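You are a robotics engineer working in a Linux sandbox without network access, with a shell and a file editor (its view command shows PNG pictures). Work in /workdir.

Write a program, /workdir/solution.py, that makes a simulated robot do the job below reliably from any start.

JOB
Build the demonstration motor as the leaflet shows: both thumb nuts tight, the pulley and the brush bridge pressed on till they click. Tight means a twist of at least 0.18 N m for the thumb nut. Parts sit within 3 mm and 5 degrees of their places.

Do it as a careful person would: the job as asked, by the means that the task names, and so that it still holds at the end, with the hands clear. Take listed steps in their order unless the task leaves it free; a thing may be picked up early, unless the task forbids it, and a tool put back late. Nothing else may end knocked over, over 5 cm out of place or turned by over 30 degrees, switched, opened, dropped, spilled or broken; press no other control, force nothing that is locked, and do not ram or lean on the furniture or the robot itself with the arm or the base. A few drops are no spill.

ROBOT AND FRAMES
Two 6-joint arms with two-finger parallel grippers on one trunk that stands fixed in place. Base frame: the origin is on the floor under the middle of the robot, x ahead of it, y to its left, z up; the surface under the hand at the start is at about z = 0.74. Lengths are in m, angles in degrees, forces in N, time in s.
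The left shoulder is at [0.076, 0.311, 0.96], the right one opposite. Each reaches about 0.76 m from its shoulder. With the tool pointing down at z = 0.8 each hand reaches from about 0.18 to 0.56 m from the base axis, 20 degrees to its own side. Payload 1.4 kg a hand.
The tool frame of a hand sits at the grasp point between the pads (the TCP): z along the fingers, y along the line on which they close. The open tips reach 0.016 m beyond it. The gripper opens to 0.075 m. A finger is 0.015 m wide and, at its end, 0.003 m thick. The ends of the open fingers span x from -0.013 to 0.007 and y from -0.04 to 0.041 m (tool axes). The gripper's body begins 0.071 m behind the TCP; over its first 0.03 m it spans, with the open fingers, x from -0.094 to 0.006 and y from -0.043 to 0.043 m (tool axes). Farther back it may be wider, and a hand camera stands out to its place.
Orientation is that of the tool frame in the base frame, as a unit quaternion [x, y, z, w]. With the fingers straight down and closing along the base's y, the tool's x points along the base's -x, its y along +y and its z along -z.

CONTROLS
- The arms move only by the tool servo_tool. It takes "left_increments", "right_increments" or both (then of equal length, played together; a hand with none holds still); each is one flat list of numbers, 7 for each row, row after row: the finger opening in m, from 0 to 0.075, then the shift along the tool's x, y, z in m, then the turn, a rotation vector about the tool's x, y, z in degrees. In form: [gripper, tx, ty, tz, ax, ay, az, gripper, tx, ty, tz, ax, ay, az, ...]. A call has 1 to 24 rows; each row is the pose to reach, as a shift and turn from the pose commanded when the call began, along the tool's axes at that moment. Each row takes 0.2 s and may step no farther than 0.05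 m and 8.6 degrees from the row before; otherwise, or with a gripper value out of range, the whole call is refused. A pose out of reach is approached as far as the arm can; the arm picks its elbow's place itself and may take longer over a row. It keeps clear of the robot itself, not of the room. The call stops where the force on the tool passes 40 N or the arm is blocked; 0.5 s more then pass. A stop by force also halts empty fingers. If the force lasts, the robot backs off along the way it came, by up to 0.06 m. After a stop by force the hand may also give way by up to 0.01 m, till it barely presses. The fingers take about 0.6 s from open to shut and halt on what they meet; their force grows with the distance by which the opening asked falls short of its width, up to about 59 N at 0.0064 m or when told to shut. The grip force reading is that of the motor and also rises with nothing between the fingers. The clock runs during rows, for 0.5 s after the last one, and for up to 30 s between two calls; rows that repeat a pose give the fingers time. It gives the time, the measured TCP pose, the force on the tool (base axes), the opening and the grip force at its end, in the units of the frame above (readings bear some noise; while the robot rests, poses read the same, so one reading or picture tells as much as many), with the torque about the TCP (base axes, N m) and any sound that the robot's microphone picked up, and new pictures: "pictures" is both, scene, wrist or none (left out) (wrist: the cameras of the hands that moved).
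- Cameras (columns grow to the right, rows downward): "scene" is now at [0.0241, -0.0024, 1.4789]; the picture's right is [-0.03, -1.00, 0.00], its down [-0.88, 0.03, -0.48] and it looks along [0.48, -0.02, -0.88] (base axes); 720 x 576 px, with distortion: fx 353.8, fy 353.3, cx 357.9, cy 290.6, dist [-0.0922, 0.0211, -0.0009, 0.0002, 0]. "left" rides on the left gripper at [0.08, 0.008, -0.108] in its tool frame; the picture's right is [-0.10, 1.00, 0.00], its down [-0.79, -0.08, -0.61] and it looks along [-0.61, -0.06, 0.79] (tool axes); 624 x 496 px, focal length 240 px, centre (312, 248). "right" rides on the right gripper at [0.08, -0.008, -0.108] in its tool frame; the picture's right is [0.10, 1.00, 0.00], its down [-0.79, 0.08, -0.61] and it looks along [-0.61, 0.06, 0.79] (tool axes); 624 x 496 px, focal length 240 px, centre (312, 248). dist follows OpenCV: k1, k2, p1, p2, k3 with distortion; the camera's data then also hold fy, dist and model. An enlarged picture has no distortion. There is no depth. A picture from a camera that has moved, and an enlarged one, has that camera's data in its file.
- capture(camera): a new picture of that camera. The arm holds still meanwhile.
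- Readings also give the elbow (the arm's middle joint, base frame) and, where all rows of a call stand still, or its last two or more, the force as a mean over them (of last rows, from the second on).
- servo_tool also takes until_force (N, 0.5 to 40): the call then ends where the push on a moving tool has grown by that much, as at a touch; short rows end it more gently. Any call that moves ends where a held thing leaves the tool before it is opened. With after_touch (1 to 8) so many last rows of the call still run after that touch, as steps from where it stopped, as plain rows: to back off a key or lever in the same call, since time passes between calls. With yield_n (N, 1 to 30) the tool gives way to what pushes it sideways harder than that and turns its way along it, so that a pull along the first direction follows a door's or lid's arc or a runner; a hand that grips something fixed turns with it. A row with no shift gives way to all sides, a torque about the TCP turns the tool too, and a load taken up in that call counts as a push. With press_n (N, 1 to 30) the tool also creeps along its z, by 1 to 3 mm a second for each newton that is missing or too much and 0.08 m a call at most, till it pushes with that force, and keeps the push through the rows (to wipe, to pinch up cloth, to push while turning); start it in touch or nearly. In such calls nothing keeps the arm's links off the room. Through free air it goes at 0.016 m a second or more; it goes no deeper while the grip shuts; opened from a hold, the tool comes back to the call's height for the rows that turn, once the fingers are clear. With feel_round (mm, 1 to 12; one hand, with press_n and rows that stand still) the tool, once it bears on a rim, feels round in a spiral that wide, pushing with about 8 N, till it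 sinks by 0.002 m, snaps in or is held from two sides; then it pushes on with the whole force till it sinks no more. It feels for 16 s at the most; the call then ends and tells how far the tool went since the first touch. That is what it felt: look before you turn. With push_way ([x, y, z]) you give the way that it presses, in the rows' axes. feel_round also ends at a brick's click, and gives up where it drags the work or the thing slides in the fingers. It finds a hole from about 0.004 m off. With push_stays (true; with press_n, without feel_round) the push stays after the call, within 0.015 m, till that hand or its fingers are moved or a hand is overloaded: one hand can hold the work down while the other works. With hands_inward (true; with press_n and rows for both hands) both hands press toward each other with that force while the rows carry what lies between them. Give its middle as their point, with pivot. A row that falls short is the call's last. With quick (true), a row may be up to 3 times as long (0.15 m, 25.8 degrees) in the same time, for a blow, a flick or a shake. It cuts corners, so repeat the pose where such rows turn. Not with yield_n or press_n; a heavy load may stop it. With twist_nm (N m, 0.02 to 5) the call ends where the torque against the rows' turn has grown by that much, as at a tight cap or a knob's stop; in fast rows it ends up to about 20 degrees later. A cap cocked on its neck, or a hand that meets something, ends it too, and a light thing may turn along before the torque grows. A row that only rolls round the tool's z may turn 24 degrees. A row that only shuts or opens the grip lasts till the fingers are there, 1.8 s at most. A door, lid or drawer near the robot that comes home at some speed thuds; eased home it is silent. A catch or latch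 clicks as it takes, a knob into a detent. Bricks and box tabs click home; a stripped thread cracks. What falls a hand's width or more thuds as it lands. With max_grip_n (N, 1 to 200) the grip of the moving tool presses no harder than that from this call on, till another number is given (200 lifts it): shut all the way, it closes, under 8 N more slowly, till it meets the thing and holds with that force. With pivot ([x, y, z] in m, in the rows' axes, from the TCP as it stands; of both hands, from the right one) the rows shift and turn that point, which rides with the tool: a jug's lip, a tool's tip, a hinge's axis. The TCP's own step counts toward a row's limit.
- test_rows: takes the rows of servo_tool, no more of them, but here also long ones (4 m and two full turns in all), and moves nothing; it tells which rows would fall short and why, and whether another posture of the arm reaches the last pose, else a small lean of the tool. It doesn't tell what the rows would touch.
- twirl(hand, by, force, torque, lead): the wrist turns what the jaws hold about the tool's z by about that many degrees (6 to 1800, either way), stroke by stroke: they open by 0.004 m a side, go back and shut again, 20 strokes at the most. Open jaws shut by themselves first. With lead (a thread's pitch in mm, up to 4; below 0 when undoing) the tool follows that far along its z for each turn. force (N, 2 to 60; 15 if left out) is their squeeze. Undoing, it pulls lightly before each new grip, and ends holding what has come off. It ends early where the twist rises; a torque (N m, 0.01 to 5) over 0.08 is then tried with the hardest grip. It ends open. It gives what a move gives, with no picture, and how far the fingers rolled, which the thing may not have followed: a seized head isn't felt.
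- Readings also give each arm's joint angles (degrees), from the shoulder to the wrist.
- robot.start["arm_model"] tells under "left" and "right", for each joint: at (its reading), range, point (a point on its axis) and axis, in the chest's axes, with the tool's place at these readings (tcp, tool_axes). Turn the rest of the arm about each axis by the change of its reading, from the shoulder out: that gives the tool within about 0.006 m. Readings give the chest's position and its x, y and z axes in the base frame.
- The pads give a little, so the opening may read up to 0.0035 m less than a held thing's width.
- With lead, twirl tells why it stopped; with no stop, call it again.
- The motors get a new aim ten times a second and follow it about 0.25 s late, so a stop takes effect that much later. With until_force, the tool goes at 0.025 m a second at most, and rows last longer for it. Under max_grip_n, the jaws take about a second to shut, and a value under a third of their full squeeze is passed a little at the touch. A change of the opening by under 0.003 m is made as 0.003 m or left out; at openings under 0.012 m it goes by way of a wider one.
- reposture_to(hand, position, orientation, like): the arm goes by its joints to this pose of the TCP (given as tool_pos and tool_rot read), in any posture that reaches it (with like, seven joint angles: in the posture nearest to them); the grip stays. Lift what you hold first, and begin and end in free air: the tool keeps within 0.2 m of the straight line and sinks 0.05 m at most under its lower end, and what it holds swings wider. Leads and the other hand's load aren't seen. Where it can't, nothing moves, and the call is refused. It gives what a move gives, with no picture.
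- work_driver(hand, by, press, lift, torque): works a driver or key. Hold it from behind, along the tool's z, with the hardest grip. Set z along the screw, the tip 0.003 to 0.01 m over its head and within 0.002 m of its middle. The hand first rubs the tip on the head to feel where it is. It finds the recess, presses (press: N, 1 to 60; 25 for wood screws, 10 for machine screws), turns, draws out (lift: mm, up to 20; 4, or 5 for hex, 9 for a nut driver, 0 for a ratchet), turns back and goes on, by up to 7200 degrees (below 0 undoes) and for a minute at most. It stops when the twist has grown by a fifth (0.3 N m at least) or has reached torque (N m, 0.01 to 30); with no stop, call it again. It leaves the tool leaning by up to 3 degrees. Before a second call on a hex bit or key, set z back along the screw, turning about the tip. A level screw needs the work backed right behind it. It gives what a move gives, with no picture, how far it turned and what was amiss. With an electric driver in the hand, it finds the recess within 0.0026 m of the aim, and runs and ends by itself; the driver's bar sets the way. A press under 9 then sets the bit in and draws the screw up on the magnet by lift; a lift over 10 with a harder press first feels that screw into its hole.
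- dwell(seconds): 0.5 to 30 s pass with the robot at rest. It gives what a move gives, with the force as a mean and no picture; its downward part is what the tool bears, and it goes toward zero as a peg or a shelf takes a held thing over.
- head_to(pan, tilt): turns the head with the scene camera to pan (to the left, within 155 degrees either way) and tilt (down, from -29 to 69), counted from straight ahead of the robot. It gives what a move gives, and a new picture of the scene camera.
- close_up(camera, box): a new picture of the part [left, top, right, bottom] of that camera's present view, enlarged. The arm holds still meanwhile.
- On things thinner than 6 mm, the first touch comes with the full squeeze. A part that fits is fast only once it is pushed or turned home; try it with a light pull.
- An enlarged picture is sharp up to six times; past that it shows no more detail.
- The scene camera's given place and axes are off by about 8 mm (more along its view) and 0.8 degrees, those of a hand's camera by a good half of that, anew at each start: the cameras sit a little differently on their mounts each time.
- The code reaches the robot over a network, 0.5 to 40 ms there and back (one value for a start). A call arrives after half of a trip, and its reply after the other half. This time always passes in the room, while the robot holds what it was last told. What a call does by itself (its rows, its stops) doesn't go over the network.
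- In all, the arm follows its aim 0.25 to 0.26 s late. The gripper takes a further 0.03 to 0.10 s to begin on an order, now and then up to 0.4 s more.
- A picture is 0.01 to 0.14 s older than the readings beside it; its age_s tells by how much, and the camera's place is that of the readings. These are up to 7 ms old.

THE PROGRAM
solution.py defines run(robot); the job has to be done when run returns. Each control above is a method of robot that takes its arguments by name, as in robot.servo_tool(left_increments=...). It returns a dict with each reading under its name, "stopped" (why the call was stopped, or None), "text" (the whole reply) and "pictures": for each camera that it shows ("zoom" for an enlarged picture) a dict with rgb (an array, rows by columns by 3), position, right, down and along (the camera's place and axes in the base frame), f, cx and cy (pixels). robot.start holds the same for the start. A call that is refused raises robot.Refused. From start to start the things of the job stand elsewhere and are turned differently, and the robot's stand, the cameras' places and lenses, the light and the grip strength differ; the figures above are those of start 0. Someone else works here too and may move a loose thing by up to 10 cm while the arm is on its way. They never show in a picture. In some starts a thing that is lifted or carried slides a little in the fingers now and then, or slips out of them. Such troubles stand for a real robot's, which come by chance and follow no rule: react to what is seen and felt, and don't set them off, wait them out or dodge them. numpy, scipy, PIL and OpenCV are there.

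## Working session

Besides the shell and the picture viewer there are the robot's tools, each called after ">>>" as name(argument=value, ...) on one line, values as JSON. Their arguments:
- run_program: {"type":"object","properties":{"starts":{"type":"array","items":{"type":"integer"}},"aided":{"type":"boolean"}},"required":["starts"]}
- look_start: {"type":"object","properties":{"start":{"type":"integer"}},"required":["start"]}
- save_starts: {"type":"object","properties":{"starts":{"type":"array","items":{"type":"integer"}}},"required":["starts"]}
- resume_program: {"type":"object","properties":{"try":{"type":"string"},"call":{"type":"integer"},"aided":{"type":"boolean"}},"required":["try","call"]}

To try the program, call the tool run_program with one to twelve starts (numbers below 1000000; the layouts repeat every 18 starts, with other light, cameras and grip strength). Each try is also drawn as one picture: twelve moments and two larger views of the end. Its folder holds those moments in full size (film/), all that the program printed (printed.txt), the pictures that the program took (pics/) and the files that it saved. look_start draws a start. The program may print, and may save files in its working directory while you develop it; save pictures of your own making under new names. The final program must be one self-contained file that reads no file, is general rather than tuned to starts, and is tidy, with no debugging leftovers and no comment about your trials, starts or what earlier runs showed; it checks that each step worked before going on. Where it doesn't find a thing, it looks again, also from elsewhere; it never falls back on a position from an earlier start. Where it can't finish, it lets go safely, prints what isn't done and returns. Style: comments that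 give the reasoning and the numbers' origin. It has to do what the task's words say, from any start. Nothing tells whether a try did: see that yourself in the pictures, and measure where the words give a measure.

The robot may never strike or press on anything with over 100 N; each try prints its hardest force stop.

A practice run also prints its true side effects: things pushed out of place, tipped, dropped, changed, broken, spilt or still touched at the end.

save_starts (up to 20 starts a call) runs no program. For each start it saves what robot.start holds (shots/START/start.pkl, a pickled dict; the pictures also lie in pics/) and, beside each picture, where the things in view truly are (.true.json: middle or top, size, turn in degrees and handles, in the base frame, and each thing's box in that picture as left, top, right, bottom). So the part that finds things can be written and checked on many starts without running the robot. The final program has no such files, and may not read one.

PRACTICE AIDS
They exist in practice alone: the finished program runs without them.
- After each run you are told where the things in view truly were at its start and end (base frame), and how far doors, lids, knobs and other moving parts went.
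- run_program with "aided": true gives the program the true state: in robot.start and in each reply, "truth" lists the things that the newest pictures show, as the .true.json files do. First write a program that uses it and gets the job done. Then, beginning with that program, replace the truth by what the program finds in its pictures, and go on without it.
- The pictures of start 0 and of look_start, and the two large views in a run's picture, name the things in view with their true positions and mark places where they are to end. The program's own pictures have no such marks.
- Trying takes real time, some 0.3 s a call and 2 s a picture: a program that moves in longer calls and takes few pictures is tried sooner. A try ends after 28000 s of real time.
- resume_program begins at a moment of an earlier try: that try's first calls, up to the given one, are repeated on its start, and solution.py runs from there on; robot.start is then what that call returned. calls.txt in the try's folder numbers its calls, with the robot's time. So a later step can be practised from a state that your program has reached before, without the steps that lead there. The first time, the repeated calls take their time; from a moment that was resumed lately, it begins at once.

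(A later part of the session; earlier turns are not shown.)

```bash
cd /workdir; cat src/a_kin.py src/b_model.py src/c_parts.py
```

```text
import functools
import itertools
import math

import cv2
import numpy as np
from scipy.optimize import least_squares
from scipy.spatial import ConvexHull
from scipy.spatial.transform import Rotation

MM = 0.001
UP = np.array([0.0, 0.0, 1.0])


# ---------------------------------------------------------------- poses

def pose(p=(0, 0, 0), R=None):
    T = np.eye(4)
    T[:3, 3] = p
    if R is not None:
        T[:3, :3] = R
    return T


def rot(axis, deg):
    c, s = math.cos(math.radians(deg)), math.sin(math.radians(deg))
    i, j = {'x': (1, 2), 'y': (2, 0), 'z': (0, 1)}[axis]
    T = np.eye(4)
    T[i, i], T[i, j], T[j, i], T[j, j] = c, -s, s, c
    return T


def inv(T):
    return pose(-T[:3, :3].T @ T[:3, 3], T[:3, :3].T)


def apply(T, P):
    return np.asarray(P) @ T[:3, :3].T + T[:3, 3]


def rotvec(R):
    return Rotation.from_matrix(R[:3, :3]).as_rotvec()


def turn(v):
    return cv2.Rodrigues(np.asarray(v, float))[0]


def unit(v):
    return np.asarray(v, float) / np.linalg.norm(v)


def wrap(deg, period=360.0):
    return (deg + period / 2) % period - period / 2


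def gap(A, B):
    """Distance (m) and angle (degrees) between two poses."""
    c = (np.sum(A[:3, :3] * B[:3, :3]) - 1) / 2
    return float(np.linalg.norm(A[:3, 3] - B[:3, 3])), math.degrees(math.acos(min(1.0, max(-1.0, c))))


def blend(A, B, t):
    return pose(A[:3, 3] + t * (B[:3, 3] - A[:3, 3]), A[:3, :3] @ turn(t * rotvec(A[:3, :3].T @ B[:3, :3])))


def shifted(T, d):
    T = T.copy()
    T[..., :3, 3] += d
    return T


def level(v, to=UP):
    """The smallest rotation that turns the direction v up (or to another direction)."""
    axis = np.cross(v, to)
    angle = math.atan2(np.linalg.norm(axis), np.dot(v, to))
    if np.linalg.norm(axis) < 1e-9:
        axis = np.cross(v, (0.6, 0.8, 0.0))
    return turn(unit(axis) * angle)


def yaw_of(T):
    return math.degrees(math.atan2(T[1, 0], T[0, 0]))


DOWN = rot('y', 180)        # fingers straight down, closing along the base's y


# ---------------------------------------------------------------- kinematics
# Link lengths are those of robot.start["arm_model"] at a square posture. Joint angles are
# kept in the right arm's signs; the left arm reads joints 1, 5 and 6 the other way round.

SHOULDER_Z, SHOULDER_R, UPPER_ARM, WRIST = 0.96, 0.02, 0.264, 0.074
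FOREARM, FOREARM_BEND = math.hypot(0.245, 0.06), math.degrees(math.atan2(0.06, 0.245))
TCP_FROM_WRIST = np.array([0.044, 0.0, 0.1663])
Q_LOW = np.array([-148.0, -88, 2, -88, 2, -118])
Q_HIGH = np.array([148.0, 118, 175, 88, 178, 118])
SIDE = {'left': 1, 'right': -1}


def joints_read(hand, reading):
    q = np.delete(np.array(reading[hand + '_joint angles'], float), 2)
    return q if hand == 'right' else np.array([-q[0], q[1], q[2], q[3], 180 - q[4], -q[5]])


def links(hand, q):
    """Frames at the shoulder, the elbow, the wrist's pitch joint, its middle and the TCP."""
    shoulder = pose((0.06, 0.3 * SIDE[hand], SHOULDER_Z)) @ rot('z', q[0]) @ pose((SHOULDER_R, 0, 0)) @ rot('y', q[1])
    elbow = shoulder @ pose((0, 0, UPPER_ARM)) @ rot('y', q[2] - 90)
    pitch = elbow @ pose((0.245, 0, 0.06)) @ rot('y', q[3] - 90)
    wrist = pitch @ pose((0, 0, -WRIST)) @ rot('x', 90 - q[4])
    return shoulder, elbow, pitch, wrist, wrist @ rot('z', -q[5]) @ DOWN @ pose(TCP_FROM_WRIST)


def fk(hand, q):
    return links(hand, q)[-1]


def ik(hand, T):
    """Elbow-up joint angles for one TCP pose or many; not numbers where the arm is too short."""
    x, z = np.moveaxis(T[..., :3, 0], -1, 0), np.moveaxis(T[..., :3, 2], -1, 0)
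    w = np.moveaxis(T[..., :3, 3] - T[..., :3, :3] @ TCP_FROM_WRIST - (0.06, 0.3 * SIDE[hand], SHOULDER_Z), -1, 0)
    q1 = np.arctan2(w[1], w[0])
    c1, s1 = np.cos(q1), np.sin(q1)
    pitch = np.arctan2(-z[2], z[0] * c1 + z[1] * s1)
    r = np.hypot(w[0], w[1]) - SHOULDER_R - WRIST * np.cos(pitch)
    h = w[2] + WRIST * np.sin(pitch)
    c = (r * r + h * h - UPPER_ARM ** 2 - FOREARM ** 2) / (2 * UPPER_ARM * FOREARM)
    bend = np.arccos(np.where(np.abs(c) <= 1, c, np.nan))
    q2 = np.degrees(np.arctan2(r, h) - np.arctan2(FOREARM * np.sin(bend), UPPER_ARM + FOREARM * c))
    q3 = np.degrees(bend) + FOREARM_BEND
    q4 = wrap(np.degrees(pitch) + 90 - q2 - q3)
    q5 = np.degrees(np.arccos(np.clip(z[1] * c1 - z[0] * s1, -1, 1)))
    x0 = -np.array([np.sin(pitch) * c1, np.sin(pitch) * s1, np.cos(pitch)])     # the tool's x with no roll
    q6 = np.degrees(np.arctan2(-(x0 * np.moveaxis(T[..., :3, 1], -1, 0)).sum(0), (x0 * x).sum(0)))
    return np.stack([np.degrees(q1), q2, q3, q4, q5, q6], -1)


def slack(q):
    """Degrees left to the nearest joint limit; a nearly straight elbow counts as one."""
    return np.nan_to_num(np.minimum(np.minimum(q - Q_LOW, Q_HIGH - q).min(-1), q[..., 2] - FOREARM_BEND - 12), nan=-90.0)


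# The hand's corners (camera, body, fingertips) and the wrist, in the tool's frame, and the radius
# that each stands for; the last radius is that of the forearm's end.
CORNERS = np.array([(x, k * y, z) for k in (-1, 1) for x, y, z in ((114, 30, -112), (98, 30, -91), (80, 30, -145), (-94, 60, -60),
                                                                  (-40, 60, -60), (9, 60, -60), (0, 35, 16))] + [(-44, 0, -166)]) * MM
RADII = np.r_[np.zeros(14), 0.06, 0.06]
STAND = np.array([0.155, 0.435, 0.855])     # the front corner of the robot's platform, as its cameras see it


def berth(hand, T, q, walls):
    """How far (m) the hand and the forearm stay from the platform, the arms' feet and the walls."""
    q1, upper, fore = np.radians([q[..., 0], q[..., 1], q[..., 1] + q[..., 2] - FOREARM_BEND])
    r = SHOULDER_R + UPPER_ARM * np.sin(upper) + FOREARM * np.sin(fore)
    end = np.stack([0.06 + r * np.cos(q1), 0.3 * SIDE[hand] + r * np.sin(q1), SHOULDER_Z + UPPER_ARM * np.cos(upper) + FOREARM * np.cos(fore)], -1)
    P = np.concatenate([CORNERS @ np.swapaxes(T[..., :3, :3], -1, -2) + T[..., None, :3, 3], end[..., None, :]], -2)
    x, y, z = P[..., 0], np.abs(P[..., 1]), P[..., 2]
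    gaps = [np.max([x - STAND[0], y - STAND[1], z - STAND[2]], 0), np.maximum(np.hypot(x - 0.06, y - 0.3) - 0.06, z - 1.02)]
    gaps += [-(P[..., :2] @ wall[:2] + wall[2]) for wall in walls]
    return np.nan_to_num((np.min(gaps, 0) - RADII).min(-1))


# ---------------------------------------------------------------- shapes

class Shape:
    """A thing as points along its edges (to fit it to pictures) and convex solids (to tell
    what hides or touches what). Sizes are given in mm and kept in m."""

    def __init__(self, step=2.0):
        self.step, self.rows, self.solids = step, [], []

    def edge(self, a, b, n1, n2, sharp=True, bevel=0.0, step=None):
        """A straight edge between two faces. One that isn't sharp shows only as an outline."""
        a, b = np.array(a, float), np.array(b, float)
        length = np.linalg.norm(b - a)
        n = max(1, int(length / (step or self.step) + 0.5))
        for t in (np.arange(n) + 0.5) / n:
            self.rows.append(np.r_[(a + t * (b - a)) * MM, (b - a) / length, n1, n2, sharp, bevel * MM])

    def solid(self, corners):
        V = np.array(corners, float) * MM
        planes = np.unique(ConvexHull(V).equations.round(7), axis=0)
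        self.solids.append((planes, V))

    def block(self, x0, x1, y0, y1, z0, z1):
        self.solid([(x, y, z) for x in (x0, x1) for y in (y0, y1) for z in (z0, z1)])

    def prism(self, outline, lo, hi, axis=2, bevel=0.0, ends=(0, 1), step=None):
        """Edges of a counter-clockwise outline drawn out along an axis."""
        def at(p, h):
            return np.roll([p[0], p[1], h], axis - 2)
        pts = np.array(outline, float)
        sides = [at(unit((q[1] - p[1], p[0] - q[0])), 0) for p, q in zip(pts, np.roll(pts, -1, 0))]
        for i, (p, q) in enumerate(zip(pts, np.roll(pts, -1, 0))):
            for k in ends:
                self.edge(at(p, (lo, hi)[k]), at(q, (lo, hi)[k]), sides[i], at((0, 0), 2 * k - 1), True, bevel, step)
            sharp = sides[i] @ sides[i - 1] < 0.8
            self.edge(at(p, lo), at(p, hi), sides[i], sides[i - 1], sharp, bevel * sharp, step)

    def box(self, x0, x1, y0, y1, z0, z1, **how):
        self.prism([(x0, y0), (x1, y0), (x1, y1), (x0, y1)], z0, z1, **how)
        self.block(x0, x1, y0, y1, z0, z1)

    def cylinder(self, r, lo, hi, centre=(0, 0), axis=2, n=20, ends=(0, 1), step=None):
        self.prism(circle(r, n) + centre, lo, hi, axis, ends=ends, step=step)
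        self.solid([np.roll([*p, h], axis - 2) for p in circle(r, min(n, 10)) + centre for h in (lo, hi)])

    def ring(self, r, h, facing, centre=(0, 0), axis=2, step=99):
        """The rim of a hole in a flat face."""
        pts = [np.roll([*p, h], axis - 2) for p in circle(r, 12) * 1.035 + centre]
        normal = np.roll([0, 0, facing], axis - 2)
        for p, q in zip(pts, pts[1:] + pts[:1]):
            self.edge(p, q, normal, normal, step=step)

    def done(self):
        A = np.array(self.rows).reshape(-1, 14)
        self.P, self.D, self.N1, self.N2 = A[:, 0:3], A[:, 3:6], A[:, 6:9], A[:, 9:12]
        self.sharp, self.bevel = A[:, 12] > 0, A[:, 13]
        self.corners = np.vstack([V for _, V in self.solids])
        spread = np.random.default_rng(0).uniform(self.corners.min(0), self.corners.max(0), (2000, 3))
        self.filling = spread[depth_in(self, spread) > 0.0008][:60]
        self.low, self.high = self.corners.min(0), self.corners.max(0)
        seams = np.vstack([np.linspace(V[i], V[j], 2 + int(np.linalg.norm(V[i] - V[j]) / 0.006)) for _, V in self.solids
                           for face in ConvexHull(V).simplices for i, j in zip(face, np.roll(face, 1))])
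        seams = seams[np.unique(np.rint(seams / 0.004), axis=0, return_index=True)[1]]
        self.skin = np.vstack([self.corners, seams[depth_in(self, seams) < 0.0005]])
        self.sides = {}
        del self.rows
        return self

    def exposed(self, way):
        """Which edge points the shape itself leaves in sight from about this direction."""
        key = tuple(np.rint(4 * way).astype(int))
        if key not in self.sides:
            self.sides[key] = ~hidden(unit(key), self.P, [(self, np.eye(4))])
        return self.sides[key]


def circle(r, n):
    a = np.arange(n) * 2 * np.pi / n
    return r * np.c_[np.cos(a), np.sin(a)]


def depth_in(shape, P):
    """How deep (m) points lie in a shape; outside, about their distance from it, below 0."""
    return -np.min([(P @ planes[:, :3].T + planes[:, 3]).max(1) for planes, _ in shape.solids], axis=0)


def hidden(eye, P, things, margin=0.0004):
    """Which points lie behind a solid of the (shape, pose) pairs, seen from the eye."""
    out = np.zeros(len(P), bool)
    for shape, T in things:
        back = inv(T)
        o, Q = apply(back, eye), apply(back, P)
        for planes, _ in shape.solids:
            start = (planes[:, :3] @ o + planes[:, 3] + margin)[:, None]
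            rate = planes[:, :3] @ (Q - o).T
            rate[np.abs(rate) < 1e-12] = 1e-12
            t = -start / rate
            out |= np.where(rate < 0, t, 0).max(0) < np.where(rate > 0, t, 1).min(0)
    return out


def clearance(A, B, far=0.03):
    """The gap (m) between two (shape, pose) pairs, up to far; below 0 where they overlap."""
    least = far
    for (a, S), (b, T) in ((A, B), (B, A)):
        P = apply(inv(T) @ S, a.skin)
        P = P[np.all((P > b.low - far) & (P < b.high + far), axis=1)]
        if len(P):
            least = min(least, -depth_in(b, P).max())
    return least


# ---------------------------------------------------------------- the kit and the hand
# All sizes in mm, measured by fitting these shapes to enlarged pictures. The base's frame lies
# on its plate: x toward the pulley's end, y toward the blue pocket and the threaded studs.

TABLE, BOARD, PLATE = 0.74, 0.746, 0.758        # heights of the three surfaces (m)
POST_X, ROD_Y, ROD_TOP, STUD_TOP = 70, 16, 64, 73
PIN_X, PIN_Y, PIN_TOP = -41, 19, 13.5
POCKET_X, POCKET_Y, POCKET_TOP = 12, 36, 12.2
POST_TOP, AXIS_Z = 53.6, 50                     # a post's height, and the shaft's in its slot


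def make_base():
    s = Shape(3)
    s.box(-125, 125, -65, 65, -14.7, 0, bevel=1.5, step=6)
    s.block(-120, 120, -60, 60, -18, -14)
    for x in (-POST_X, POST_X):
        for y, top in ((-ROD_Y, ROD_TOP), (ROD_Y, STUD_TOP)):
            s.cylinder(2.9, 3, top - 1.5, (x, y), ends=())
            s.ring(1.75, top, 1, (x, y))
    for y in (-PIN_Y, PIN_Y):
        s.cylinder(1.9, 1, PIN_TOP - 2, (PIN_X, y), ends=())
    for y in (-POCKET_Y, POCKET_Y):
        x0, x1, y0, y1 = POCKET_X - 29.4, POCKET_X + 29.4, y - 14.4, y + 14.4
        s.prism([(x0, y0), (x1, y0), (x1, y1), (x0, y1)], 0, POCKET_TOP)
        s.prism([(x0 + 3.8, y0 + 3.8), (x0 + 3.8, y1 - 3.8), (x1 - 3.8, y1 - 3.8), (x1 - 3.8, y0 + 3.8)], 0, 8, ends=(0,))
        for wall in ((x0, x1, y0, y0 + 3.8), (x0, x1, y1 - 3.8, y1), (x0, x0 + 3.8, y0, y1), (x1 - 3.8, x1, y0, y1)):
            s.block(*wall, 0, POCKET_TOP - 0.8)
    for x in (-108, -90):                       # the two terminals
        s.cylinder(6.1, 0, 4, (x, -48), n=12)
        s.cylinder(4.5, 4, 12.2, (x, -48), n=12, ends=(1,))
    return s.done()


def make_post():
    s = Shape(2)
    half = [(26, 0), (26, POST_TOP), (5.6, POST_TOP), (3.35, 51.4), (3.35, 47)]
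    s.prism(half + [(-y, z) for y, z in half[::-1]], -8.9, 8.9, axis=0)
    s.block(-9, 9, -26, 26, 0, 47)
    for k in (-1, 1):
        s.solid([(x, k * y, z) for x in (-9, 9) for y, z in half[:4] + [(3.35, 0)]])
        s.ring(3.5, POST_TOP, 1, (0, k * ROD_Y))
        s.ring(3.5, 0, -1, (0, k * ROD_Y))
        s.edge((-9, k * 8.2, POST_TOP), (9, k * 8.2, POST_TOP), UP, UP)         # where the brass ends
        for x in (-1, 1):
            s.edge((8.9 * x, k * 8.2, 47), (8.9 * x, k * 8.2, POST_TOP), (x, 0, 0), (x, 0, 0))
            s.edge((8.9 * x, k * 8.2, 47), (8.9 * x, k * 3.35, 47), (x, 0, 0), (x, 0, 0))
    return s.done()


def make_bar():
    s = Shape(2)
    s.box(-9, 9, -26, 26, 0, 12, bevel=0.5)
    for y in (-ROD_Y, ROD_Y):
        s.ring(3.5, 12, 1, (0, y))
        s.ring(3.5, 0, -1, (0, y))
    return s.done()


def make_magnet():
    s = Shape(2.5)
    s.box(-25, 25, -10, 10, 0, 70, bevel=1.0)
    return s.done()


def make_nut():
    s = Shape(2)
    s.cylinder(13, 3.8, 15, n=12)
    s.cylinder(8, 0, 3.8, ends=(0,))
    s.ring(3.25, 15, 1)
    s.ring(3.25, 0, -1)
    return s.done()


def make_pulley():
    s = Shape(2)
    s.cylinder(17, 0, 5, n=32)
    s.cylinder(13.3, 5, 10, ends=())
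    s.cylinder(17, 10, 15, n=32)
    s.ring(4, 15, 1, step=1)
    s.ring(4, 0, -1, step=1)
    return s.done()


def make_armature():
    """Along z, from the commutator's end to the pulley's; 0 is midway between the spacers."""
    s = Shape(2)
    for r, lo, hi, ends in ((2.95, -85, -60.8, (0,)), (5.95, -60.8, -52.6, (0,)), (7, -52.6, -30.5, (0, 1)),
                            (2.95, -30.5, -22, ()), (5.95, 46, 60.8, (1,)), (2.95, 60.8, 81.8, ()),
                            (4.95, 81.8, 86.9, (0, 1)), (2.95, 86.9, 99.5, (1,))):
        s.cylinder(r, lo, hi, ends=ends)
    s.cylinder(22.2, -13.3, 37.5, n=36)
    s.solid([(*p, z) for z, r in ((-22, 10), (-17, 19), (41, 19), (46, 10)) for p in circle(r, 10)])
    return s.done()


def make_cradle():
    """The two wooden rests, in the frame of an armature that lies with its x down."""
    s = Shape(6)
    for z in (-70, 70):
        s.box(-3, 30, -20, 20, z - 7, z + 7)
    return s.done()


def make_bridge():
    s = Shape(2.5)
    s.prism([(-26, 0), (-12, 0), (-12, 66.5), (12, 66.5), (12, 0), (26, 0), (26, 80), (-26, 80)], -8, 8, axis=0)
    s.block(-8, 8, -26, 26, 66.5, 80)
    for k in (-1, 1):
        s.block(-8, 8, k * 12, k * 26, 0, 68)
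        s.block(-4, 4, k * 7, k * 12, 45, 56)       # the brushes
        s.ring(2.4, 0, -1, (0, k * PIN_Y))
    return s.done()


@functools.lru_cache(maxsize=None)
def make_hand(half, camera=True):
    """The hand in the tool's frame, each finger half (mm) from the middle: they are thin plates
    with a straight edge on the camera's side and a slanting one on the other."""
    s = Shape(1.5)
    cuts = [(16, -4.9, 0, 2.7), (-10.7, -25.4, 0, 7.6), (-45, -60, 4.6, 20.8)]    # z, back x, inner y, outer y
    for side in (-1, 1):
        rims = [np.array([(7, half + y0, z), (7, half + y1, z), (x, half + y1, z), (x, half + y0, z)]) * (1, side, 1)
                for z, x, y0, y1 in cuts]
        for A, B in zip(rims, rims[1:]):
            s.solid(np.vstack([A, B]))
            faces = [unit(np.cross(A[(i + 1) % 4] - A[i], B[i] - A[i])) for i in range(4)]
            faces = [n * np.sign(n @ (a - A.mean(0))) for n, a in zip(faces, A)]
            for i in range(4):
                s.edge(A[i], B[i], faces[i], faces[i - 1], sharp=False)
                if A is rims[0]:
                    s.edge(A[i], A[(i + 1) % 4], faces[i], (0, 0, 1), sharp=False, step=1)
        s.solid([(x, side * (half + y), z) for z, back, out in ((-45, -60, 21), (-56, -90, 29), (-68, -90, 29))
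                 for x in (8, back) for y in (0, out)])
    s.block(-94, 9, -45, 45, -84, -58)
    s.block(-76, -12, -32, 32, -160, -84)
    if camera:
        s.solid([(x, y, z) for y in (-30, 30) for x, z in ((-12, -100), (64, -118), (98, -91), (114, -112), (80, -145), (-12, -145))])
    return s.done()


class Kind:
    """A kind of thing. paint tells its colour from the tones (see tones). round: it may stand
    turned any way about its z. flips: it looks the same upside down. tilts: the angles between
    its z and the vertical at which it may be found."""

    def __init__(self, name, shape, paint, round=False, flips=False, tilts=None):
        self.name, self.shape, self.paint, self.round, self.flips = name, shape, paint, round, flips
        self.low, self.high = shape.low, shape.high
        self.middle, self.size = (self.low + self.high) / 2, self.high - self.low
        self.radius = np.linalg.norm(shape.corners - self.middle, axis=1).max()
        ups = [(math.sin(t) * math.cos(a), math.sin(t) * math.sin(a), math.cos(t))
               for t in np.radians(tilts or range(0, 91 if flips else 181, 15))
               for a in ([0] if round else np.linspace(-np.pi / 2, np.pi / 2, 1 + 2 * int(6 * math.sin(t) + 0.5)))]
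        self.attitudes = np.array([rot('z', yaw)[:3, :3] @ level(up) for up in ups
                                   for yaw in range(0, 1 if round and abs(up[2]) > 0.999 else 360, 4 if tilts else 10)])


# The colour limits lie between the clusters that the kit's paints form in the tones.
BASE = Kind('base', make_base(), lambda r, b, v: (abs(r) < 0.12) & (abs(b) < 0.12) & (v > -0.5), tilts=(0,))
POST = Kind('post', make_post(), lambda r, b, v: (v < -0.8) & (r < 0.15) & (abs(b) < 0.3))
BAR = Kind('bar', make_bar(), lambda r, b, v: (abs(r + 0.02) < 0.06) & (abs(b - 0.07) < 0.05) & (v > -0.6) | (v > 0.3) & (b > -0.1),
           flips=True)
NUT = Kind('nut', make_nut(), lambda r, b, v: (b < -0.55) & (r < 0.4) | (v > 0.3) & (b < -0.15), round=True)
PULLEY = Kind('pulley', make_pulley(), lambda r, b, v: (b < -0.8) & (abs(r - 0.22) < 0.15) & (v > -0.5), round=True, flips=True)
ARMATURE = Kind('armature', make_armature(), lambda r, b, v: (r > 0.3) & (b < -0.5) & (r > -0.42 * b) | (v < -0.6) & (b < 0.15) & (r > -0.1),
                round=True, tilts=(80, 90, 100))
RED = Kind('red magnet', make_magnet(), lambda r, b, v: (r > 0.65) & (b > -0.3), flips=True)
BLUE = Kind('blue magnet', make_magnet(), lambda r, b, v: (r < -0.28) & (b > 0.4), flips=True)
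BRIDGE = Kind('bridge', make_bridge(), lambda r, b, v: (abs(r - 0.47) < 0.14) & (abs(b + 0.33) < 0.15) & (v < -0.3))
CRADLE = make_cradle()
for kind, mass in ((POST, 0.06), (BAR, 0.025), (NUT, 0.03), (PULLEY, 0.03), (ARMATURE, 0.36), (RED, 0.2), (BLUE, 0.2), (BRIDGE, 0.05)):
    kind.mass = mass


def is_table(r, b, v):
    return (abs(r + 0.2) < 0.07) & (abs(b - 0.21) < 0.07) & (v > -0.9)


def is_green_board(r, b, v):
    return (abs(r + 0.37) < 0.07) & (abs(b + 0.13) < 0.07) & (v > -0.9)


def is_cream_board(r, b, v):
    return (abs(r - 0.01) < 0.06) & (abs(b + 0.04) < 0.06) & (v > -0.6)
```

```bash
cd /workdir; cat src/d_vision.py src/e_world.py
```

```text
# ---------------------------------------------------------------- fitting shapes to pictures

def camera_of(picture):
    u, _, vt = np.linalg.svd(np.array([picture['right'], picture['down'], picture['along']]).T)
    return pose(picture['position'], u @ vt)


class View:
    """An undistorted picture with its camera's pose."""

    def __init__(self, picture, T=None, white=None):
        self.picture, self.rgb, self.white = picture, np.asarray(picture['rgb']), white
        self.f, self.c = picture['f'], np.array([picture['cx'], picture['cy']]) - 0.5
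        self.T = camera_of(picture) if T is None else T
        self.eye = self.T[:3, 3]
        self.size = np.array(self.rgb.shape[1::-1])
        self.blurred = {}

    def project(self, P):
        X = (np.asarray(P) - self.eye) @ self.T[:3, :3]
        return self.c + self.f * X[..., :2] / np.maximum(X[..., 2:], 1e-4)

    def ray(self, uv):
        uv = np.asarray(uv, float)
        return np.concatenate([(uv - self.c) / self.f, np.ones_like(uv[..., :1])], -1) @ self.T[:3, :3].T

    def on_level(self, uv, z):
        d = self.ray(uv)
        return self.eye + d * (z - self.eye[2]) / d[..., 2:]

    def inside(self, uv, border=4):
        return np.all((uv > border) & (uv < self.size - 1 - border), axis=-1)

    def around(self, P, half, grain):
        """The picture within half (m) of a point, redrawn at grain (m) to the pixel."""
        zoom = (P - self.eye) @ self.T[:3, 2] / (self.f * grain)
        n = int(2 * half / grain)
        shift = n / 2 - zoom * self.project(P)
        source = self.rgb if zoom > 0.75 else self.smooth(0.4 / zoom)
        rgb = cv2.warpAffine(source, np.c_[zoom * np.eye(2), shift], (n, n), borderMode=cv2.BORDER_REPLICATE)
        cx, cy = zoom * self.c + shift + 0.5
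        return View({'rgb': rgb, 'f': self.f * zoom, 'cx': cx, 'cy': cy}, self.T, self.white)

    def tones(self):
        if 'tones' not in self.blurred:
            self.blurred['tones'] = tones(self.smooth(1), np.float32(self.white))
        return self.blurred['tones']

    def smooth(self, sigma):
        sigma = round(sigma * 2) / 2
        if sigma not in self.blurred:
            self.blurred[sigma] = cv2.GaussianBlur(self.rgb.astype(np.float32), (0, 0), sigma)
        return self.blurred[sigma]


def outline(shape, T, eye):
    """Points and directions (base frame) of the edges that face the eye, and their indices."""
    to_eye = apply(inv(T), eye) - shape.P
    to_eye /= np.linalg.norm(to_eye, axis=1, keepdims=True)
    a, b = (shape.N1 * to_eye).sum(1), (shape.N2 * to_eye).sum(1)
    keep = np.flatnonzero(np.where(shape.sharp, np.maximum(a, b) > 0.06, a * b < 0))
    P, D, both = shape.P[keep], shape.D[keep], shape.N1[keep] + shape.N2[keep]
    # A rounded edge shows where the sight line grazes it, or else at the middle of its arc.
    graze = np.cross(D, to_eye[keep])
    graze *= np.sign((graze * both).sum(1, keepdims=True))
    out = np.where((a * b < 0)[keep, None], graze, both)
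    P = P + shape.bevel[keep, None] * (out / (np.linalg.norm(out, axis=1, keepdims=True) + 1e-9) - both)
    return apply(T, P), D @ T[:3, :3].T, keep


def normals(view, P, D):
    uv = view.project(P)
    t = view.project(P + 1e-4 * D) - uv
    t /= np.linalg.norm(t, axis=-1, keepdims=True) + 1e-12
    return uv, np.stack([-t[..., 1], t[..., 0]], -1)


def in_sight(shape, T, view, others=()):
    """The edge points that the picture can show: places, pixels, normals and indices."""
    P, D, index = outline(shape, T, view.eye)
    uv, n = normals(view, P, D)
    ok = view.inside(uv)
    ok[ok] = ~hidden(view.eye, apply(T, shape.P[index[ok]]), [(shape, T), *others])
    return P[ok], uv[ok], n[ok], index[ok]


def steps_across(view, uv, n, reach):
    """Up to three steps in tone along each normal: their offsets (px) and how sure each is."""
    pitch = max(1.0, reach / 12)
    s = np.arange(-int(reach / pitch) - 2, int(reach / pitch) + 3) * pitch
    t = np.c_[n[:, 1], -n[:, 0]]
    image, profile = view.smooth(max(1.0, 0.7 * pitch)), 0
    for k in (-3, -1, 1, 3):
        grid = (uv[:, None] + s[:, None] * n[:, None] + k * math.sqrt(pitch) * t[:, None]).astype(np.float32)
        profile = profile + cv2.remap(image, grid, None, cv2.INTER_LINEAR, borderMode=cv2.BORDER_REPLICATE) / 4
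    g = np.linalg.norm(profile[:, 2:] - profile[:, :-2], axis=2) / 2
    left, mid, right = g[:, :-2], g[:, 1:-1], g[:, 2:]
    peak = np.where((mid > left) & (mid >= right), mid, 0)
    where = s[2:-2] + pitch * 0.5 * (left - right) / np.minimum(left - 2 * mid + right, -1e-9) * (peak > 0)
    peak = peak / (profile[:, 2:-2].mean(2) + 24)       # as contrast, so dim light changes nothing
    best = np.argsort(-peak, axis=1)[:, :3]
    peak = np.take_along_axis(peak, best, 1)
    return np.take_along_axis(where, best, 1), peak ** 3 / (peak ** 3 + 0.028 ** 3)


class Fit:
    """A fitted pose; support is the share of the edge points in sight that found a step."""

    def __init__(self, T, support=0.0, count=0, info=None):
        self.T, self.support, self.count, self.info = T, support, count, info


def fit(shape, T, views, others=(), reach=0.004, prior=None, stop=0.7):
    """Moves the pose till the shape's edges lie on steps in the pictures, from a wide search
    (reach, m) down to a narrow one. others: (shape, pose) pairs that may hide it.
    prior: (pose, 6 standard deviations: m along, then degrees about the base's axes)."""
    middle = shape.corners.mean(0)
    T0, spread = prior or (T, (0.02, 0.02, 0.02, 20, 20, 20))
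    stiff = 1 / (np.array(spread) * np.r_[1, 1, 1, [np.pi / 180] * 3]) ** 2
    scale = [v.f / max(np.linalg.norm(apply(T, middle) - v.eye), 0.05) for v in views]
    width, last = reach, False
    while not last:
        last = width * max(scale) <= 4.5 * stop
        seen = []
        for view, px in zip(views, scale):
            P, uv, n, _ = in_sight(shape, T, view, others)
            if len(P) > 3:
                r = max(width * px, 3.0)
                seen.append((view, apply(inv(T), P), uv, n, *steps_across(view, uv, n, r), r))
        if not seen:
            return Fit(T)
        for shrink in (0.5, 0.4, 0.3, 0.25):
            c = apply(T, middle)
            H = np.diag(stiff)
            g = stiff * np.r_[apply(T0, middle) - c, rotvec(T0[:3, :3] @ T[:3, :3].T)]
            found = count = 0
            for view, local, uv, n, offset, sure, r in seen:
                P = apply(T, local)
                X = (P - view.eye) @ view.T[:3, :3]
                miss = offset - ((view.project(P) - uv) * n).sum(1, keepdims=True)
                sigma = max(r * shrink, stop)
                w = sure * np.exp(-0.5 * (miss / sigma) ** 2)
                w /= w.sum(1, keepdims=True) + 0.15
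                d = (np.c_[n, -(n * X[:, :2]).sum(1) / X[:, 2]] * (view.f / X[:, 2:])) @ view.T[:3, :3].T
                J = np.c_[d, np.cross(P - c, d)]
                # Neighbouring points err together, so each counts as a fraction of a measurement.
                H += 0.2 / sigma ** 2 * (J.T * w.sum(1)) @ J
                g += 0.2 / sigma ** 2 * J.T @ (w * miss).sum(1)
                found += (sure * np.exp(-0.5 * (miss / (2 * stop)) ** 2)).max(1).sum()
                count += len(P)
            x = np.linalg.solve(H, g)
            T = pose(c + x[:3], turn(x[3:])) @ pose(-c) @ T
        width *= 0.55
    return Fit(T, found / count, count, H)


def edge_maps(view):
    """For each of 8 directions, how surely a step across it lies within a pixel or two."""
    image = view.smooth(0.5)
    gx, gy = (cv2.Sobel(image, -1, i, 1 - i, scale=1 / 8) / (image.mean(2, keepdims=True) + 24) for i in (1, 0))
    a, b = (gx * gx - gy * gy).sum(2), (2 * gx * gy).sum(2)
    maps = []
    for t in np.arange(8) * np.pi / 4:
        g = np.maximum(a * math.cos(t) + b * math.sin(t) - 0.6 * np.hypot(a, b), 0) / 0.4
        maps.append(cv2.GaussianBlur(cv2.dilate(g / (g + 0.05 ** 2), np.ones((2, 2))), (0, 0), 0.9))
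    return np.array(maps, np.float32)


def tones(rgb, white):
    """Logarithms of red over green, of blue over green and of brightness, all against the white
    of the base's plate, so that the light's colour and strength drop out."""
    A = np.log((rgb / white + 0.03) / 1.03)
    return A[..., 0] - A[..., 1], A[..., 2] - A[..., 1], A.max(-1)


def covered(view, things):
    """The pixels that the solids of these (shape, pose) pairs cover."""
    mask = np.zeros(view.size[::-1], np.uint8)
    for shape, T in things:
        for _, corners in shape.solids:
            uv = np.clip(view.project(apply(T, corners)), -9000, 9000)
            cv2.fillConvexPoly(mask, cv2.convexHull(np.rint(uv).astype(np.int32)), 1)
    return mask


def search(kind, attitudes, view, centre, reach, others=(), keep=4):
    """The likeliest poses of a thing whose middle shows within reach (m) of centre. Every
    attitude is slid over the picture and scored by the steps under its edges and the colour
    within it; what the others hide counts neither way."""
    shape, grain = kind.shape, max(0.0008, kind.radius / 50)
    n = int(reach / grain / 2) + 1
    v = view.around(centre, 1.4 * kind.radius + (2 * n + 4) * grain, grain)
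    painted = kind.paint(*v.tones()).astype(np.float32)
    maps = np.concatenate([edge_maps(v), cv2.GaussianBlur(painted, (0, 0), 1)[None]])
    maps[:, (covered(v, others) > 0) & (painted == 0)] = 0.3
    slides = np.lib.stride_tricks.sliding_window_view(maps, (4 * n + 1, 4 * n + 1), axis=(1, 2))[..., ::2, ::2]

    def cells(P):
        uv = v.project(centre + (P - kind.middle) @ attitudes.transpose(0, 2, 1))
        return uv, np.clip(np.rint(uv - 2 * n).astype(int), 0, slides.shape[1] - 1)
    some = np.random.default_rng(0).permutation(len(shape.P))[:max(160, 100000 // len(attitudes))]
    to_eye = unit(v.eye - centre) @ attitudes
    a, b = to_eye @ shape.N1[some].T, to_eye @ shape.N2[some].T
    shown = np.where(shape.sharp[some], np.maximum(a, b) > 0.1, a * b < 0)
    weight = np.where(a * b < 0, 1.0, 0.5).astype(np.float32)      # outlines show better than folds
    uv, cell = cells(shape.P[some])
    t = cells(shape.P[some] + 1e-4 * shape.D[some])[0] - uv
    way = np.rint(np.arctan2(t[..., 0], -t[..., 1]) * 8 / np.pi).astype(int) % 8
    within = cells(shape.filling[:25])[1]
    found = []
    for i in range(len(attitudes)):
        k = shown[i] & shape.exposed(to_eye[i])[some]
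        score = weight[i, k] @ slides[way[i, k], cell[i, k, 1], cell[i, k, 0]].reshape(-1, (2 * n + 1) ** 2)
        score *= 0.3 + slides[8, within[i, :, 1], within[i, :, 0]].sum(0).ravel() / 25
        row, col = divmod(score.argmax(), 2 * n + 1)
        found.append((score.max() / (weight[i, k].sum() + 1) ** 0.8, i, 2 * (col - n), 2 * (row - n)))
    poses = []
    for _, i, du, dv in sorted(found, reverse=True)[:40 * keep]:
        T = pose(v.on_level(v.project(centre) + (du, dv), centre[2]), attitudes[i]) @ pose(-kind.middle)
        if all(apart(kind, T, other) > 0.25 * kind.radius for other in poses):
            poses.append(T)
            if len(poses) == keep:
                break
    return poses


def apart(kind, A, B):
    """How far (m) two poses of a part lie apart, not counting the turns that don't show."""
    if kind.round:
        ends = kind.middle + np.outer((-1, 1), UP) * kind.radius
        a, b = apply(A, ends), apply(B, ends)
        return min(np.linalg.norm(a - c, axis=1).max() for c in (b, b[::-1])[:1 + kind.flips])
    a = apply(A, kind.shape.corners)
    return min(np.linalg.norm(a - apply(B @ S, kind.shape.corners), axis=1).max()
               for S in twins(kind)[:1 if kind is BASE else 4])


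def twins(kind):
    """The half turns after which a part looks as before."""
    axes = 'zxy' if kind.flips else 'z'
    return [np.eye(4)] + [pose(kind.middle) @ rot(axis, 180) @ pose(-kind.middle) for axis in axes]


# ---------------------------------------------------------------- what lies on the table

class Thing:
    """A thing with its pose; T is None while it isn't known where it is."""

    def __init__(self, kind):
        self.kind, self.T, self.seat, self.held = kind, None, None, False

    @property
    def middle(self):
        return apply(self.T, self.kind.middle)

    @property
    def body(self):
        return self.kind.shape, self.T


def top_view(views, grain=0.0012):
    """Pictures from one eye, joined as if that camera looked straight down on the table."""
    eye = views[0].eye
    size = (int(1.4 / grain), int(0.7 / grain))         # y from 0.65 to -0.75, x from 0.82 to 0.12
    f = (eye[2] - TABLE) / grain
    top = View({'rgb': np.zeros((*size[::-1], 3), np.uint8), 'f': f, 'cx': (0.65 - eye[1]) / grain, 'cy': (0.82 - eye[0]) / grain},
               pose(eye, np.array([(0, -1, 0), (-1, 0, 0), (0, 0, -1)]).T), views[0].white)
    rays = top.ray(np.dstack(np.meshgrid(np.arange(size[0]), np.arange(size[1]))))
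    best = np.full(size[::-1], -1e9)
    for view in views:
        uv = view.project(eye + rays).astype(np.float32)
        inner = np.minimum(uv, view.size - 1 - uv).min(2)
        use = (inner > best) & (inner > 0)
        top.rgb[use], best[use] = cv2.remap(view.rgb, uv, None, cv2.INTER_CUBIC)[use], inner[use]
    return top


def polygon(mask):
    return cv2.approxPolyDP(cv2.convexHull(cv2.findNonZero(mask.astype(np.uint8))), 4, True)[:, 0]


def lies_flat(kind, T, within=3.0):
    up = np.abs(T[2, :3])
    return (max(up[2], math.hypot(up[0], up[1])) if kind.round else up.max()) > math.cos(math.radians(within))


class World:
    def __init__(self):
        self.base = Thing(BASE)
        # Tall things come first, since they may hide the low ones.
        self.parts = [Thing(k) for k in (ARMATURE, RED, BLUE, POST, POST, BRIDGE, PULLEY, BAR, BAR, NUT, NUT)]
        self.table, self.boards, self.cradle, self.leaflet = None, [], None, None
        self.extra = []                                 # the hand, while its camera's picture is searched

    def bodies(self, but=()):
        things = [t.body for t in [self.base, *self.parts] if t.T is not None and not t.held and t not in but]
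        return things + [b for b in (self.cradle, self.leaflet) if b] + self.extra

    def put(self, part, T):
        part.T = T
        if part.kind is ARMATURE and self.cradle is None and abs(T[2, 3] - BOARD - 0.030) < 0.002:
            along = unit(T[:3, 2] * (1, 1, 0))
            self.cradle = CRADLE, pose(T[:3, 3], np.array([-UP, np.cross(along, -UP), along]).T)

    def room(self, body, but=(), far=0.03, graze=0.0):
        """The least gap (m), up to far, between a (shape, pose) pair and everything else. The
        table and the boards count as graze lower, since a fingertip may brush them."""
        P = apply(body[1], body[0].corners)
        low, high = P.min(0) - far, P.max(0) + far
        least = min(far, P[:, 2].min() - TABLE + graze)
        if self.table is not None:                      # a wall may stand at any edge but the robot's
            edges = self.table[self.table[:, 0] > -0.5]
            least = min(least, -(P[:, :2] @ edges[:, :2].T + edges[:, 2]).max())
        for other in self.bodies(but) + [(shape, shifted(T, -graze * UP)) for shape, T in self.boards]:
            Q = apply(other[1], other[0].corners)
            if np.all(Q.max(0) > low) and np.all(Q.min(0) < high):
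                least = min(least, clearance(body, other, far))
        return least

    def move_base(self, T):
        self.base.T = pose((*T[:2, 3], PLATE)) @ rot('z', yaw_of(T))
        for part in self.parts:
            if part.seat:
                part.T = self.base.T @ part.seat.T

    def ground(self, P, plate=True):
        """The height of the table, a board or the base's plate under these points."""
        z = np.full(len(P), TABLE)
        slabs = [(shape.corners.max(0), T, BOARD) for shape, T in self.boards]
        if plate and self.base.T is not None:
            slabs.append((BASE.high, self.base.T, PLATE))
        for half, T, height in slabs:
            z[np.all(np.abs(apply(inv(T), P)[:, :2]) < half[:2], axis=1)] = height
        return z

    def rested(self, kind, T, eye):
        """The pose, moved along the line of sight till the thing rests on what is under it: one
        picture tells a thing's direction well, but its distance badly."""
        for _ in range(2):
            P, ray = apply(T, kind.shape.P), apply(T, kind.middle) - eye
            # Points within 2 mm of a board's edge may as well lie beside it.
            under = np.min([self.ground(P + d) for d in np.c_[circle(0.002, 4), np.zeros(4)]], axis=0)
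            lift = (under - P[:, 2]).max()
            if kind is ARMATURE and abs(T[2, 2]) < 0.05 and under.max() == BOARD:
                lift = BOARD + 0.030 - T[2, 3]          # its axis in the cradle
            T = shifted(T, ray * lift / ray[2])
        return T

    def propped(self, thing, T):
        """Whether a board's edge or another thing is near enough to hold this one at a slant."""
        P = apply(T, thing.kind.shape.P[::3])
        under = [self.ground(P + d) for d in np.c_[circle(0.003, 4), np.zeros(4)]]
        return np.ptp(under) > 0 or any(depth_in(shape, apply(inv(S), P)).max() > -0.004 for shape, S in self.bodies([thing]))

    def refine(self, thing, T, view, reach=0.004, others=None):
        kind, others = thing.kind, self.bodies([thing]) if others is None else others
        for _ in range(2):
            T = T if kind is BASE else self.rested(kind, T, view.eye)
            found = fit(kind.shape, T, [view], others, reach, (T, (0.01, 0.01, 0.02 if kind is BASE else 0.002, 10, 10, 10)))
            T, reach = found.T, 0.002
            if found.support < 0.4:
                break
        found = self.judge(kind, right_way_up(kind, found, view, others), view, others)
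        if kind is not BASE and np.linalg.norm(view.eye - T[:3, 3]) > 0.45:
            found.T = self.rested(kind, found.T, view.eye)
        if not lies_flat(kind, T):
            found.support *= 0.97 if self.propped(thing, found.T) else 0.85
        return found

    @staticmethod
    def judge(kind, found, view, others):
        """Lowers a fit's support where little of the thing is in sight or its colour is wrong."""
        P = apply(found.T, kind.shape.filling)
        uv = view.project(P)
        seen = view.inside(uv) & ~hidden(view.eye, P, others)
        colour = view.smooth(1)[tuple(uv[seen].astype(int).T[::-1])]
        share = kind.paint(*tones(colour, view.white)).mean() if seen.any() else 0.0
        found.support *= min(1.0, 0.6 + share) * min(1.0, 0.4 + 1.5 * seen.mean())
        if kind is BASE:                                # red and blue on the right sides?
            uv = view.project(apply(found.T, [[(x * MM, k * (POCKET_Y + y) * MM, 0.011) for x in range(-10, 36, 5) for y in (-12, 12)]
                                              for k in (-1, 1)]))
            uv = np.clip(uv, 0, view.size - 1).astype(int)
            r, b, _ = tones(view.smooth(1)[uv[..., 1], uv[..., 0]], view.white)
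            found.support *= 1.0 if (r - b)[0].mean() > (r - b)[1].mean() + 0.3 else 0.5
        return found

    def near(self, thing, view, centre, reach):
        """The best fit within reach of centre: lying flat, if that fits well, else in any attitude."""
        kind, others, best = thing.kind, self.bodies([thing]), Fit(None, -1)
        flat = np.abs(kind.attitudes[:, 2]).max(1) > 0.999
        for attitudes in (kind.attitudes[flat], kind.attitudes[~flat]):
            if len(attitudes) and best.support < 0.87:
                for T in search(kind, attitudes, view, centre, reach, others):
                    best = max(best, self.refine(thing, T, view, 0.003 + 0.04 * kind.radius, others), key=lambda f: f.support)
        return best

    def find(self, thing, view, tries=4):
        """The best fit of a thing at the largest patches of its colour that nothing else explains."""
        kind = thing.kind
        height = PLATE + BASE.middle[2] if kind is BASE else BOARD + 0.5 * np.median(kind.size)
        px = view.f / np.linalg.norm(view.on_level(view.size / 2, height) - view.eye)
        # A part may lie on the base's plate, so only what stands on the plate is left out.
        known = [(shape, T) for shape, T in self.bodies([thing]) if shape is not BASE.shape or kind in (RED, BLUE, BAR)]
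        free = self.table_mask(view, height) * (1 - cv2.dilate(covered(view, known), np.ones((3, 3))))

        def density(paint, width):
            patch = cv2.morphologyEx(paint(*view.tones()) * free, cv2.MORPH_OPEN, np.ones((max(2, int(width * px)),) * 2))
            return cv2.stackBlur(patch.astype(np.float32), (int(min(np.median(kind.size), 0.09) * px) * 2 + 1,) * 2)
        weight = density(kind.paint, 0.004)
        if kind is BASE:                                # white, with some red and some blue near
            weight *= np.minimum(1, 40 * np.sqrt(np.abs(density(RED.paint, 0) * density(BLUE.paint, 0))))
        best = Fit(None)
        for _ in range(tries):
            _, most, _, uv = cv2.minMaxLoc(weight)
            if most < 0.08 or best.support > GOOD_FIT:
                break
            found = self.near(thing, view, view.on_level(uv, height), 0.006 + 0.4 * kind.radius)
            best = max(best, found, key=lambda f: f.support)
            cv2.circle(weight, uv, int(0.9 * kind.radius * px), 0, -1)
        return best

    def on_table(self, P, margin=0.0):
        return (P[..., :2] @ self.table[:, :2].T + self.table[:, 2]).max(-1) < -margin

    def table_mask(self, view, height):
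        uv = np.dstack(np.meshgrid(*(np.arange(0, n, 4) + 1.5 for n in view.size)))
        mask = self.on_table(view.on_level(uv, height), 0.003) & (view.ray(uv)[..., 2] < 0)
        return cv2.resize(mask.astype(np.uint8), tuple(view.size), interpolation=cv2.INTER_NEAREST)

    def find_table(self, top):
        mask = cv2.morphologyEx(is_table(*top.tones()).astype(np.uint8), cv2.MORPH_OPEN, np.ones((7, 7)))
        _, labels, stats, _ = cv2.connectedComponentsWithStats(mask)
        large = np.flatnonzero(stats[1:, 4] > 0.1 * stats[1:, 4].max()) + 1
        self.table = ConvexHull(top.on_level(polygon(np.isin(labels, large)), TABLE)[:, :2]).equations

    def find_leaflet(self, top):
        """The leaflet is the white sheet that runs out of the far side of the top view."""
        self.leaflet = None
        mask = BASE.paint(*top.tones()) & (cv2.dilate(covered(top, self.bodies()), np.ones((7, 7))) == 0)
        mask &= self.table_mask(top, TABLE) > 0
        mask = cv2.morphologyEx(cv2.morphologyEx(mask.astype(np.uint8), cv2.MORPH_OPEN, np.ones((3, 3))), cv2.MORPH_CLOSE, np.ones((5, 5)))
        _, labels, stats, _ = cv2.connectedComponentsWithStats(mask)
        far = [i for i in range(1, len(stats)) if stats[i, 1] < 12 and stats[i, 4] > 500]
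        if far:
            hull = top.on_level(polygon(np.isin(labels, far)), TABLE)
            a, b = max(zip(hull, np.roll(hull, 1, 0)), key=lambda ab: abs(ab[0][1] - ab[1][1]) * (ab[0][0] + ab[1][0] < 2 * hull[:, 0].max() - 0.01))
            sheet = Shape(20)                           # 0.42 m wide, 0.265 m tall, leaning back
            sheet.box(-4, 190, -218, 218, 0, 2)
            sheet.solid([(x, y, z) for y in (-218, 218) for x, z in ((-4, 0), (190, 0), (50, 270), (130, 270))])
            self.leaflet = sheet.done(), pose((a + b) / 2) @ rot('z', wrap(math.degrees(math.atan2(*(b - a)[1::-1])) + 90, 180))

    def find_boards(self, top):
        tone = top.tones()
        plate = cv2.dilate(covered(top, [b for b in (self.base.body, self.leaflet) if b]), np.ones((7, 7)))
        self.boards = []
        for paint in (is_green_board, is_cream_board):
            mask = cv2.morphologyEx((paint(*tone) & (plate == 0)).astype(np.uint8), cv2.MORPH_OPEN, np.ones((5, 5)))
            count, labels, stats, middles = cv2.connectedComponentsWithStats(mask)
            patches = [i for i in range(1, count) if stats[i, 4] > 300 and self.on_table(top.on_level(middles[i], BOARD))]
            if patches:
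                main = max(patches, key=lambda i: stats[i, 4])
                pieces = [i for i in patches if np.linalg.norm(middles[i] - middles[main]) < 150]
                P = top.on_level(np.argwhere(np.isin(labels, pieces))[:, ::-1], BOARD)[:, :2]
                middle, (a, b), angle = cv2.minAreaRect((P / MM).astype(np.float32))
                slab = Shape(10)
                slab.box(-a / 2 - 1.5, a / 2 + 1.5, -b / 2 - 1.5, b / 2 + 1.5, 0, 6)     # blur trims the patch
                self.boards.append((slab.done(), pose((middle[0] * MM, middle[1] * MM, TABLE)) @ rot('z', angle)))


GOOD_FIT, FAIR_FIT = 0.78, 0.6      # right fits find 0.8 to 0.95 of their edges, wrong ones under 0.6


def right_way_up(kind, found, view, others):
    """A post's top has the brass of the bearing, and a magnet's letter stands nearer its top."""
    if kind is POST:
        spots = [(x, y, z) for x in (-9, 9) for y in (-5, 0, 5) for z in (46.5 if y == 0 else 50,)]
        spots += [(x, y, 53.5) for x in (-6, 0, 6) for y in (-5, 5)]
        def mark(r, b, v): return np.clip(-b, 0, 1)
    elif kind in (RED, BLUE):
        spots = [(x, y, z) for x in range(-10, 11, 2) for y in (-10, 10) for z in range(46, 59, 2)]
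        def mark(r, b, v): return np.clip(1 - 2 * np.hypot(r, b), 0, 1)
    else:
        return found
    marks = []
    for T in (found.T, found.T @ pose(kind.middle) @ rot('x', 180) @ pose(-kind.middle)):
        P = apply(T, np.array(spots) * MM)
        uv = view.project(P)
        seen = view.inside(uv) & ~hidden(view.eye, P, [(kind.shape, T), *others], 0.0012)
        colour = view.smooth(1)[tuple(np.rint(uv[seen]).astype(int).T[::-1])]
        marks.append((mark(*tones(colour, view.white)).mean() if seen.any() else 0.12 * (kind is POST), T))
    if marks[1][0] > marks[0][0] + 0.03:
        found.T = marks[1][1]
    return found


def plate_white(view, T):
    """The plate's colour, from spots of it that nothing stands on."""
    uv = view.project(apply(T, [(x * MM, y * MM, 0) for x in range(-115, 116, 10) for y in (-58, -40, 40, 58) if abs(x - 12) > 40]))
    uv = uv[view.inside(uv)].astype(int)
    colours = view.smooth(1)[uv[:, 1], uv[:, 0]]
    return np.median(colours[colours.min(1) >= np.median(colours.min(1))], axis=0)


def rough_white(view):
    """The brightest twelfth of the middle of a top view is plate and cream board."""
    h, w = view.rgb.shape[:2]
    colours = view.rgb[h // 4:3 * h // 4:3, w // 4:4 * w // 5:3].reshape(-1, 3).astype(np.float32)
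    return np.median(colours[colours.min(1) > np.percentile(colours.min(1), 92)], axis=0)


def levelling(T, eye):
    """The correction of a camera's pose that puts the base, as it saw it, flat on the table."""
    tilt = pose(eye, level(T[:3, 2])) @ pose(-eye)
    return shifted(tilt, (0, 0, PLATE - (tilt @ T)[2, 3]))
```

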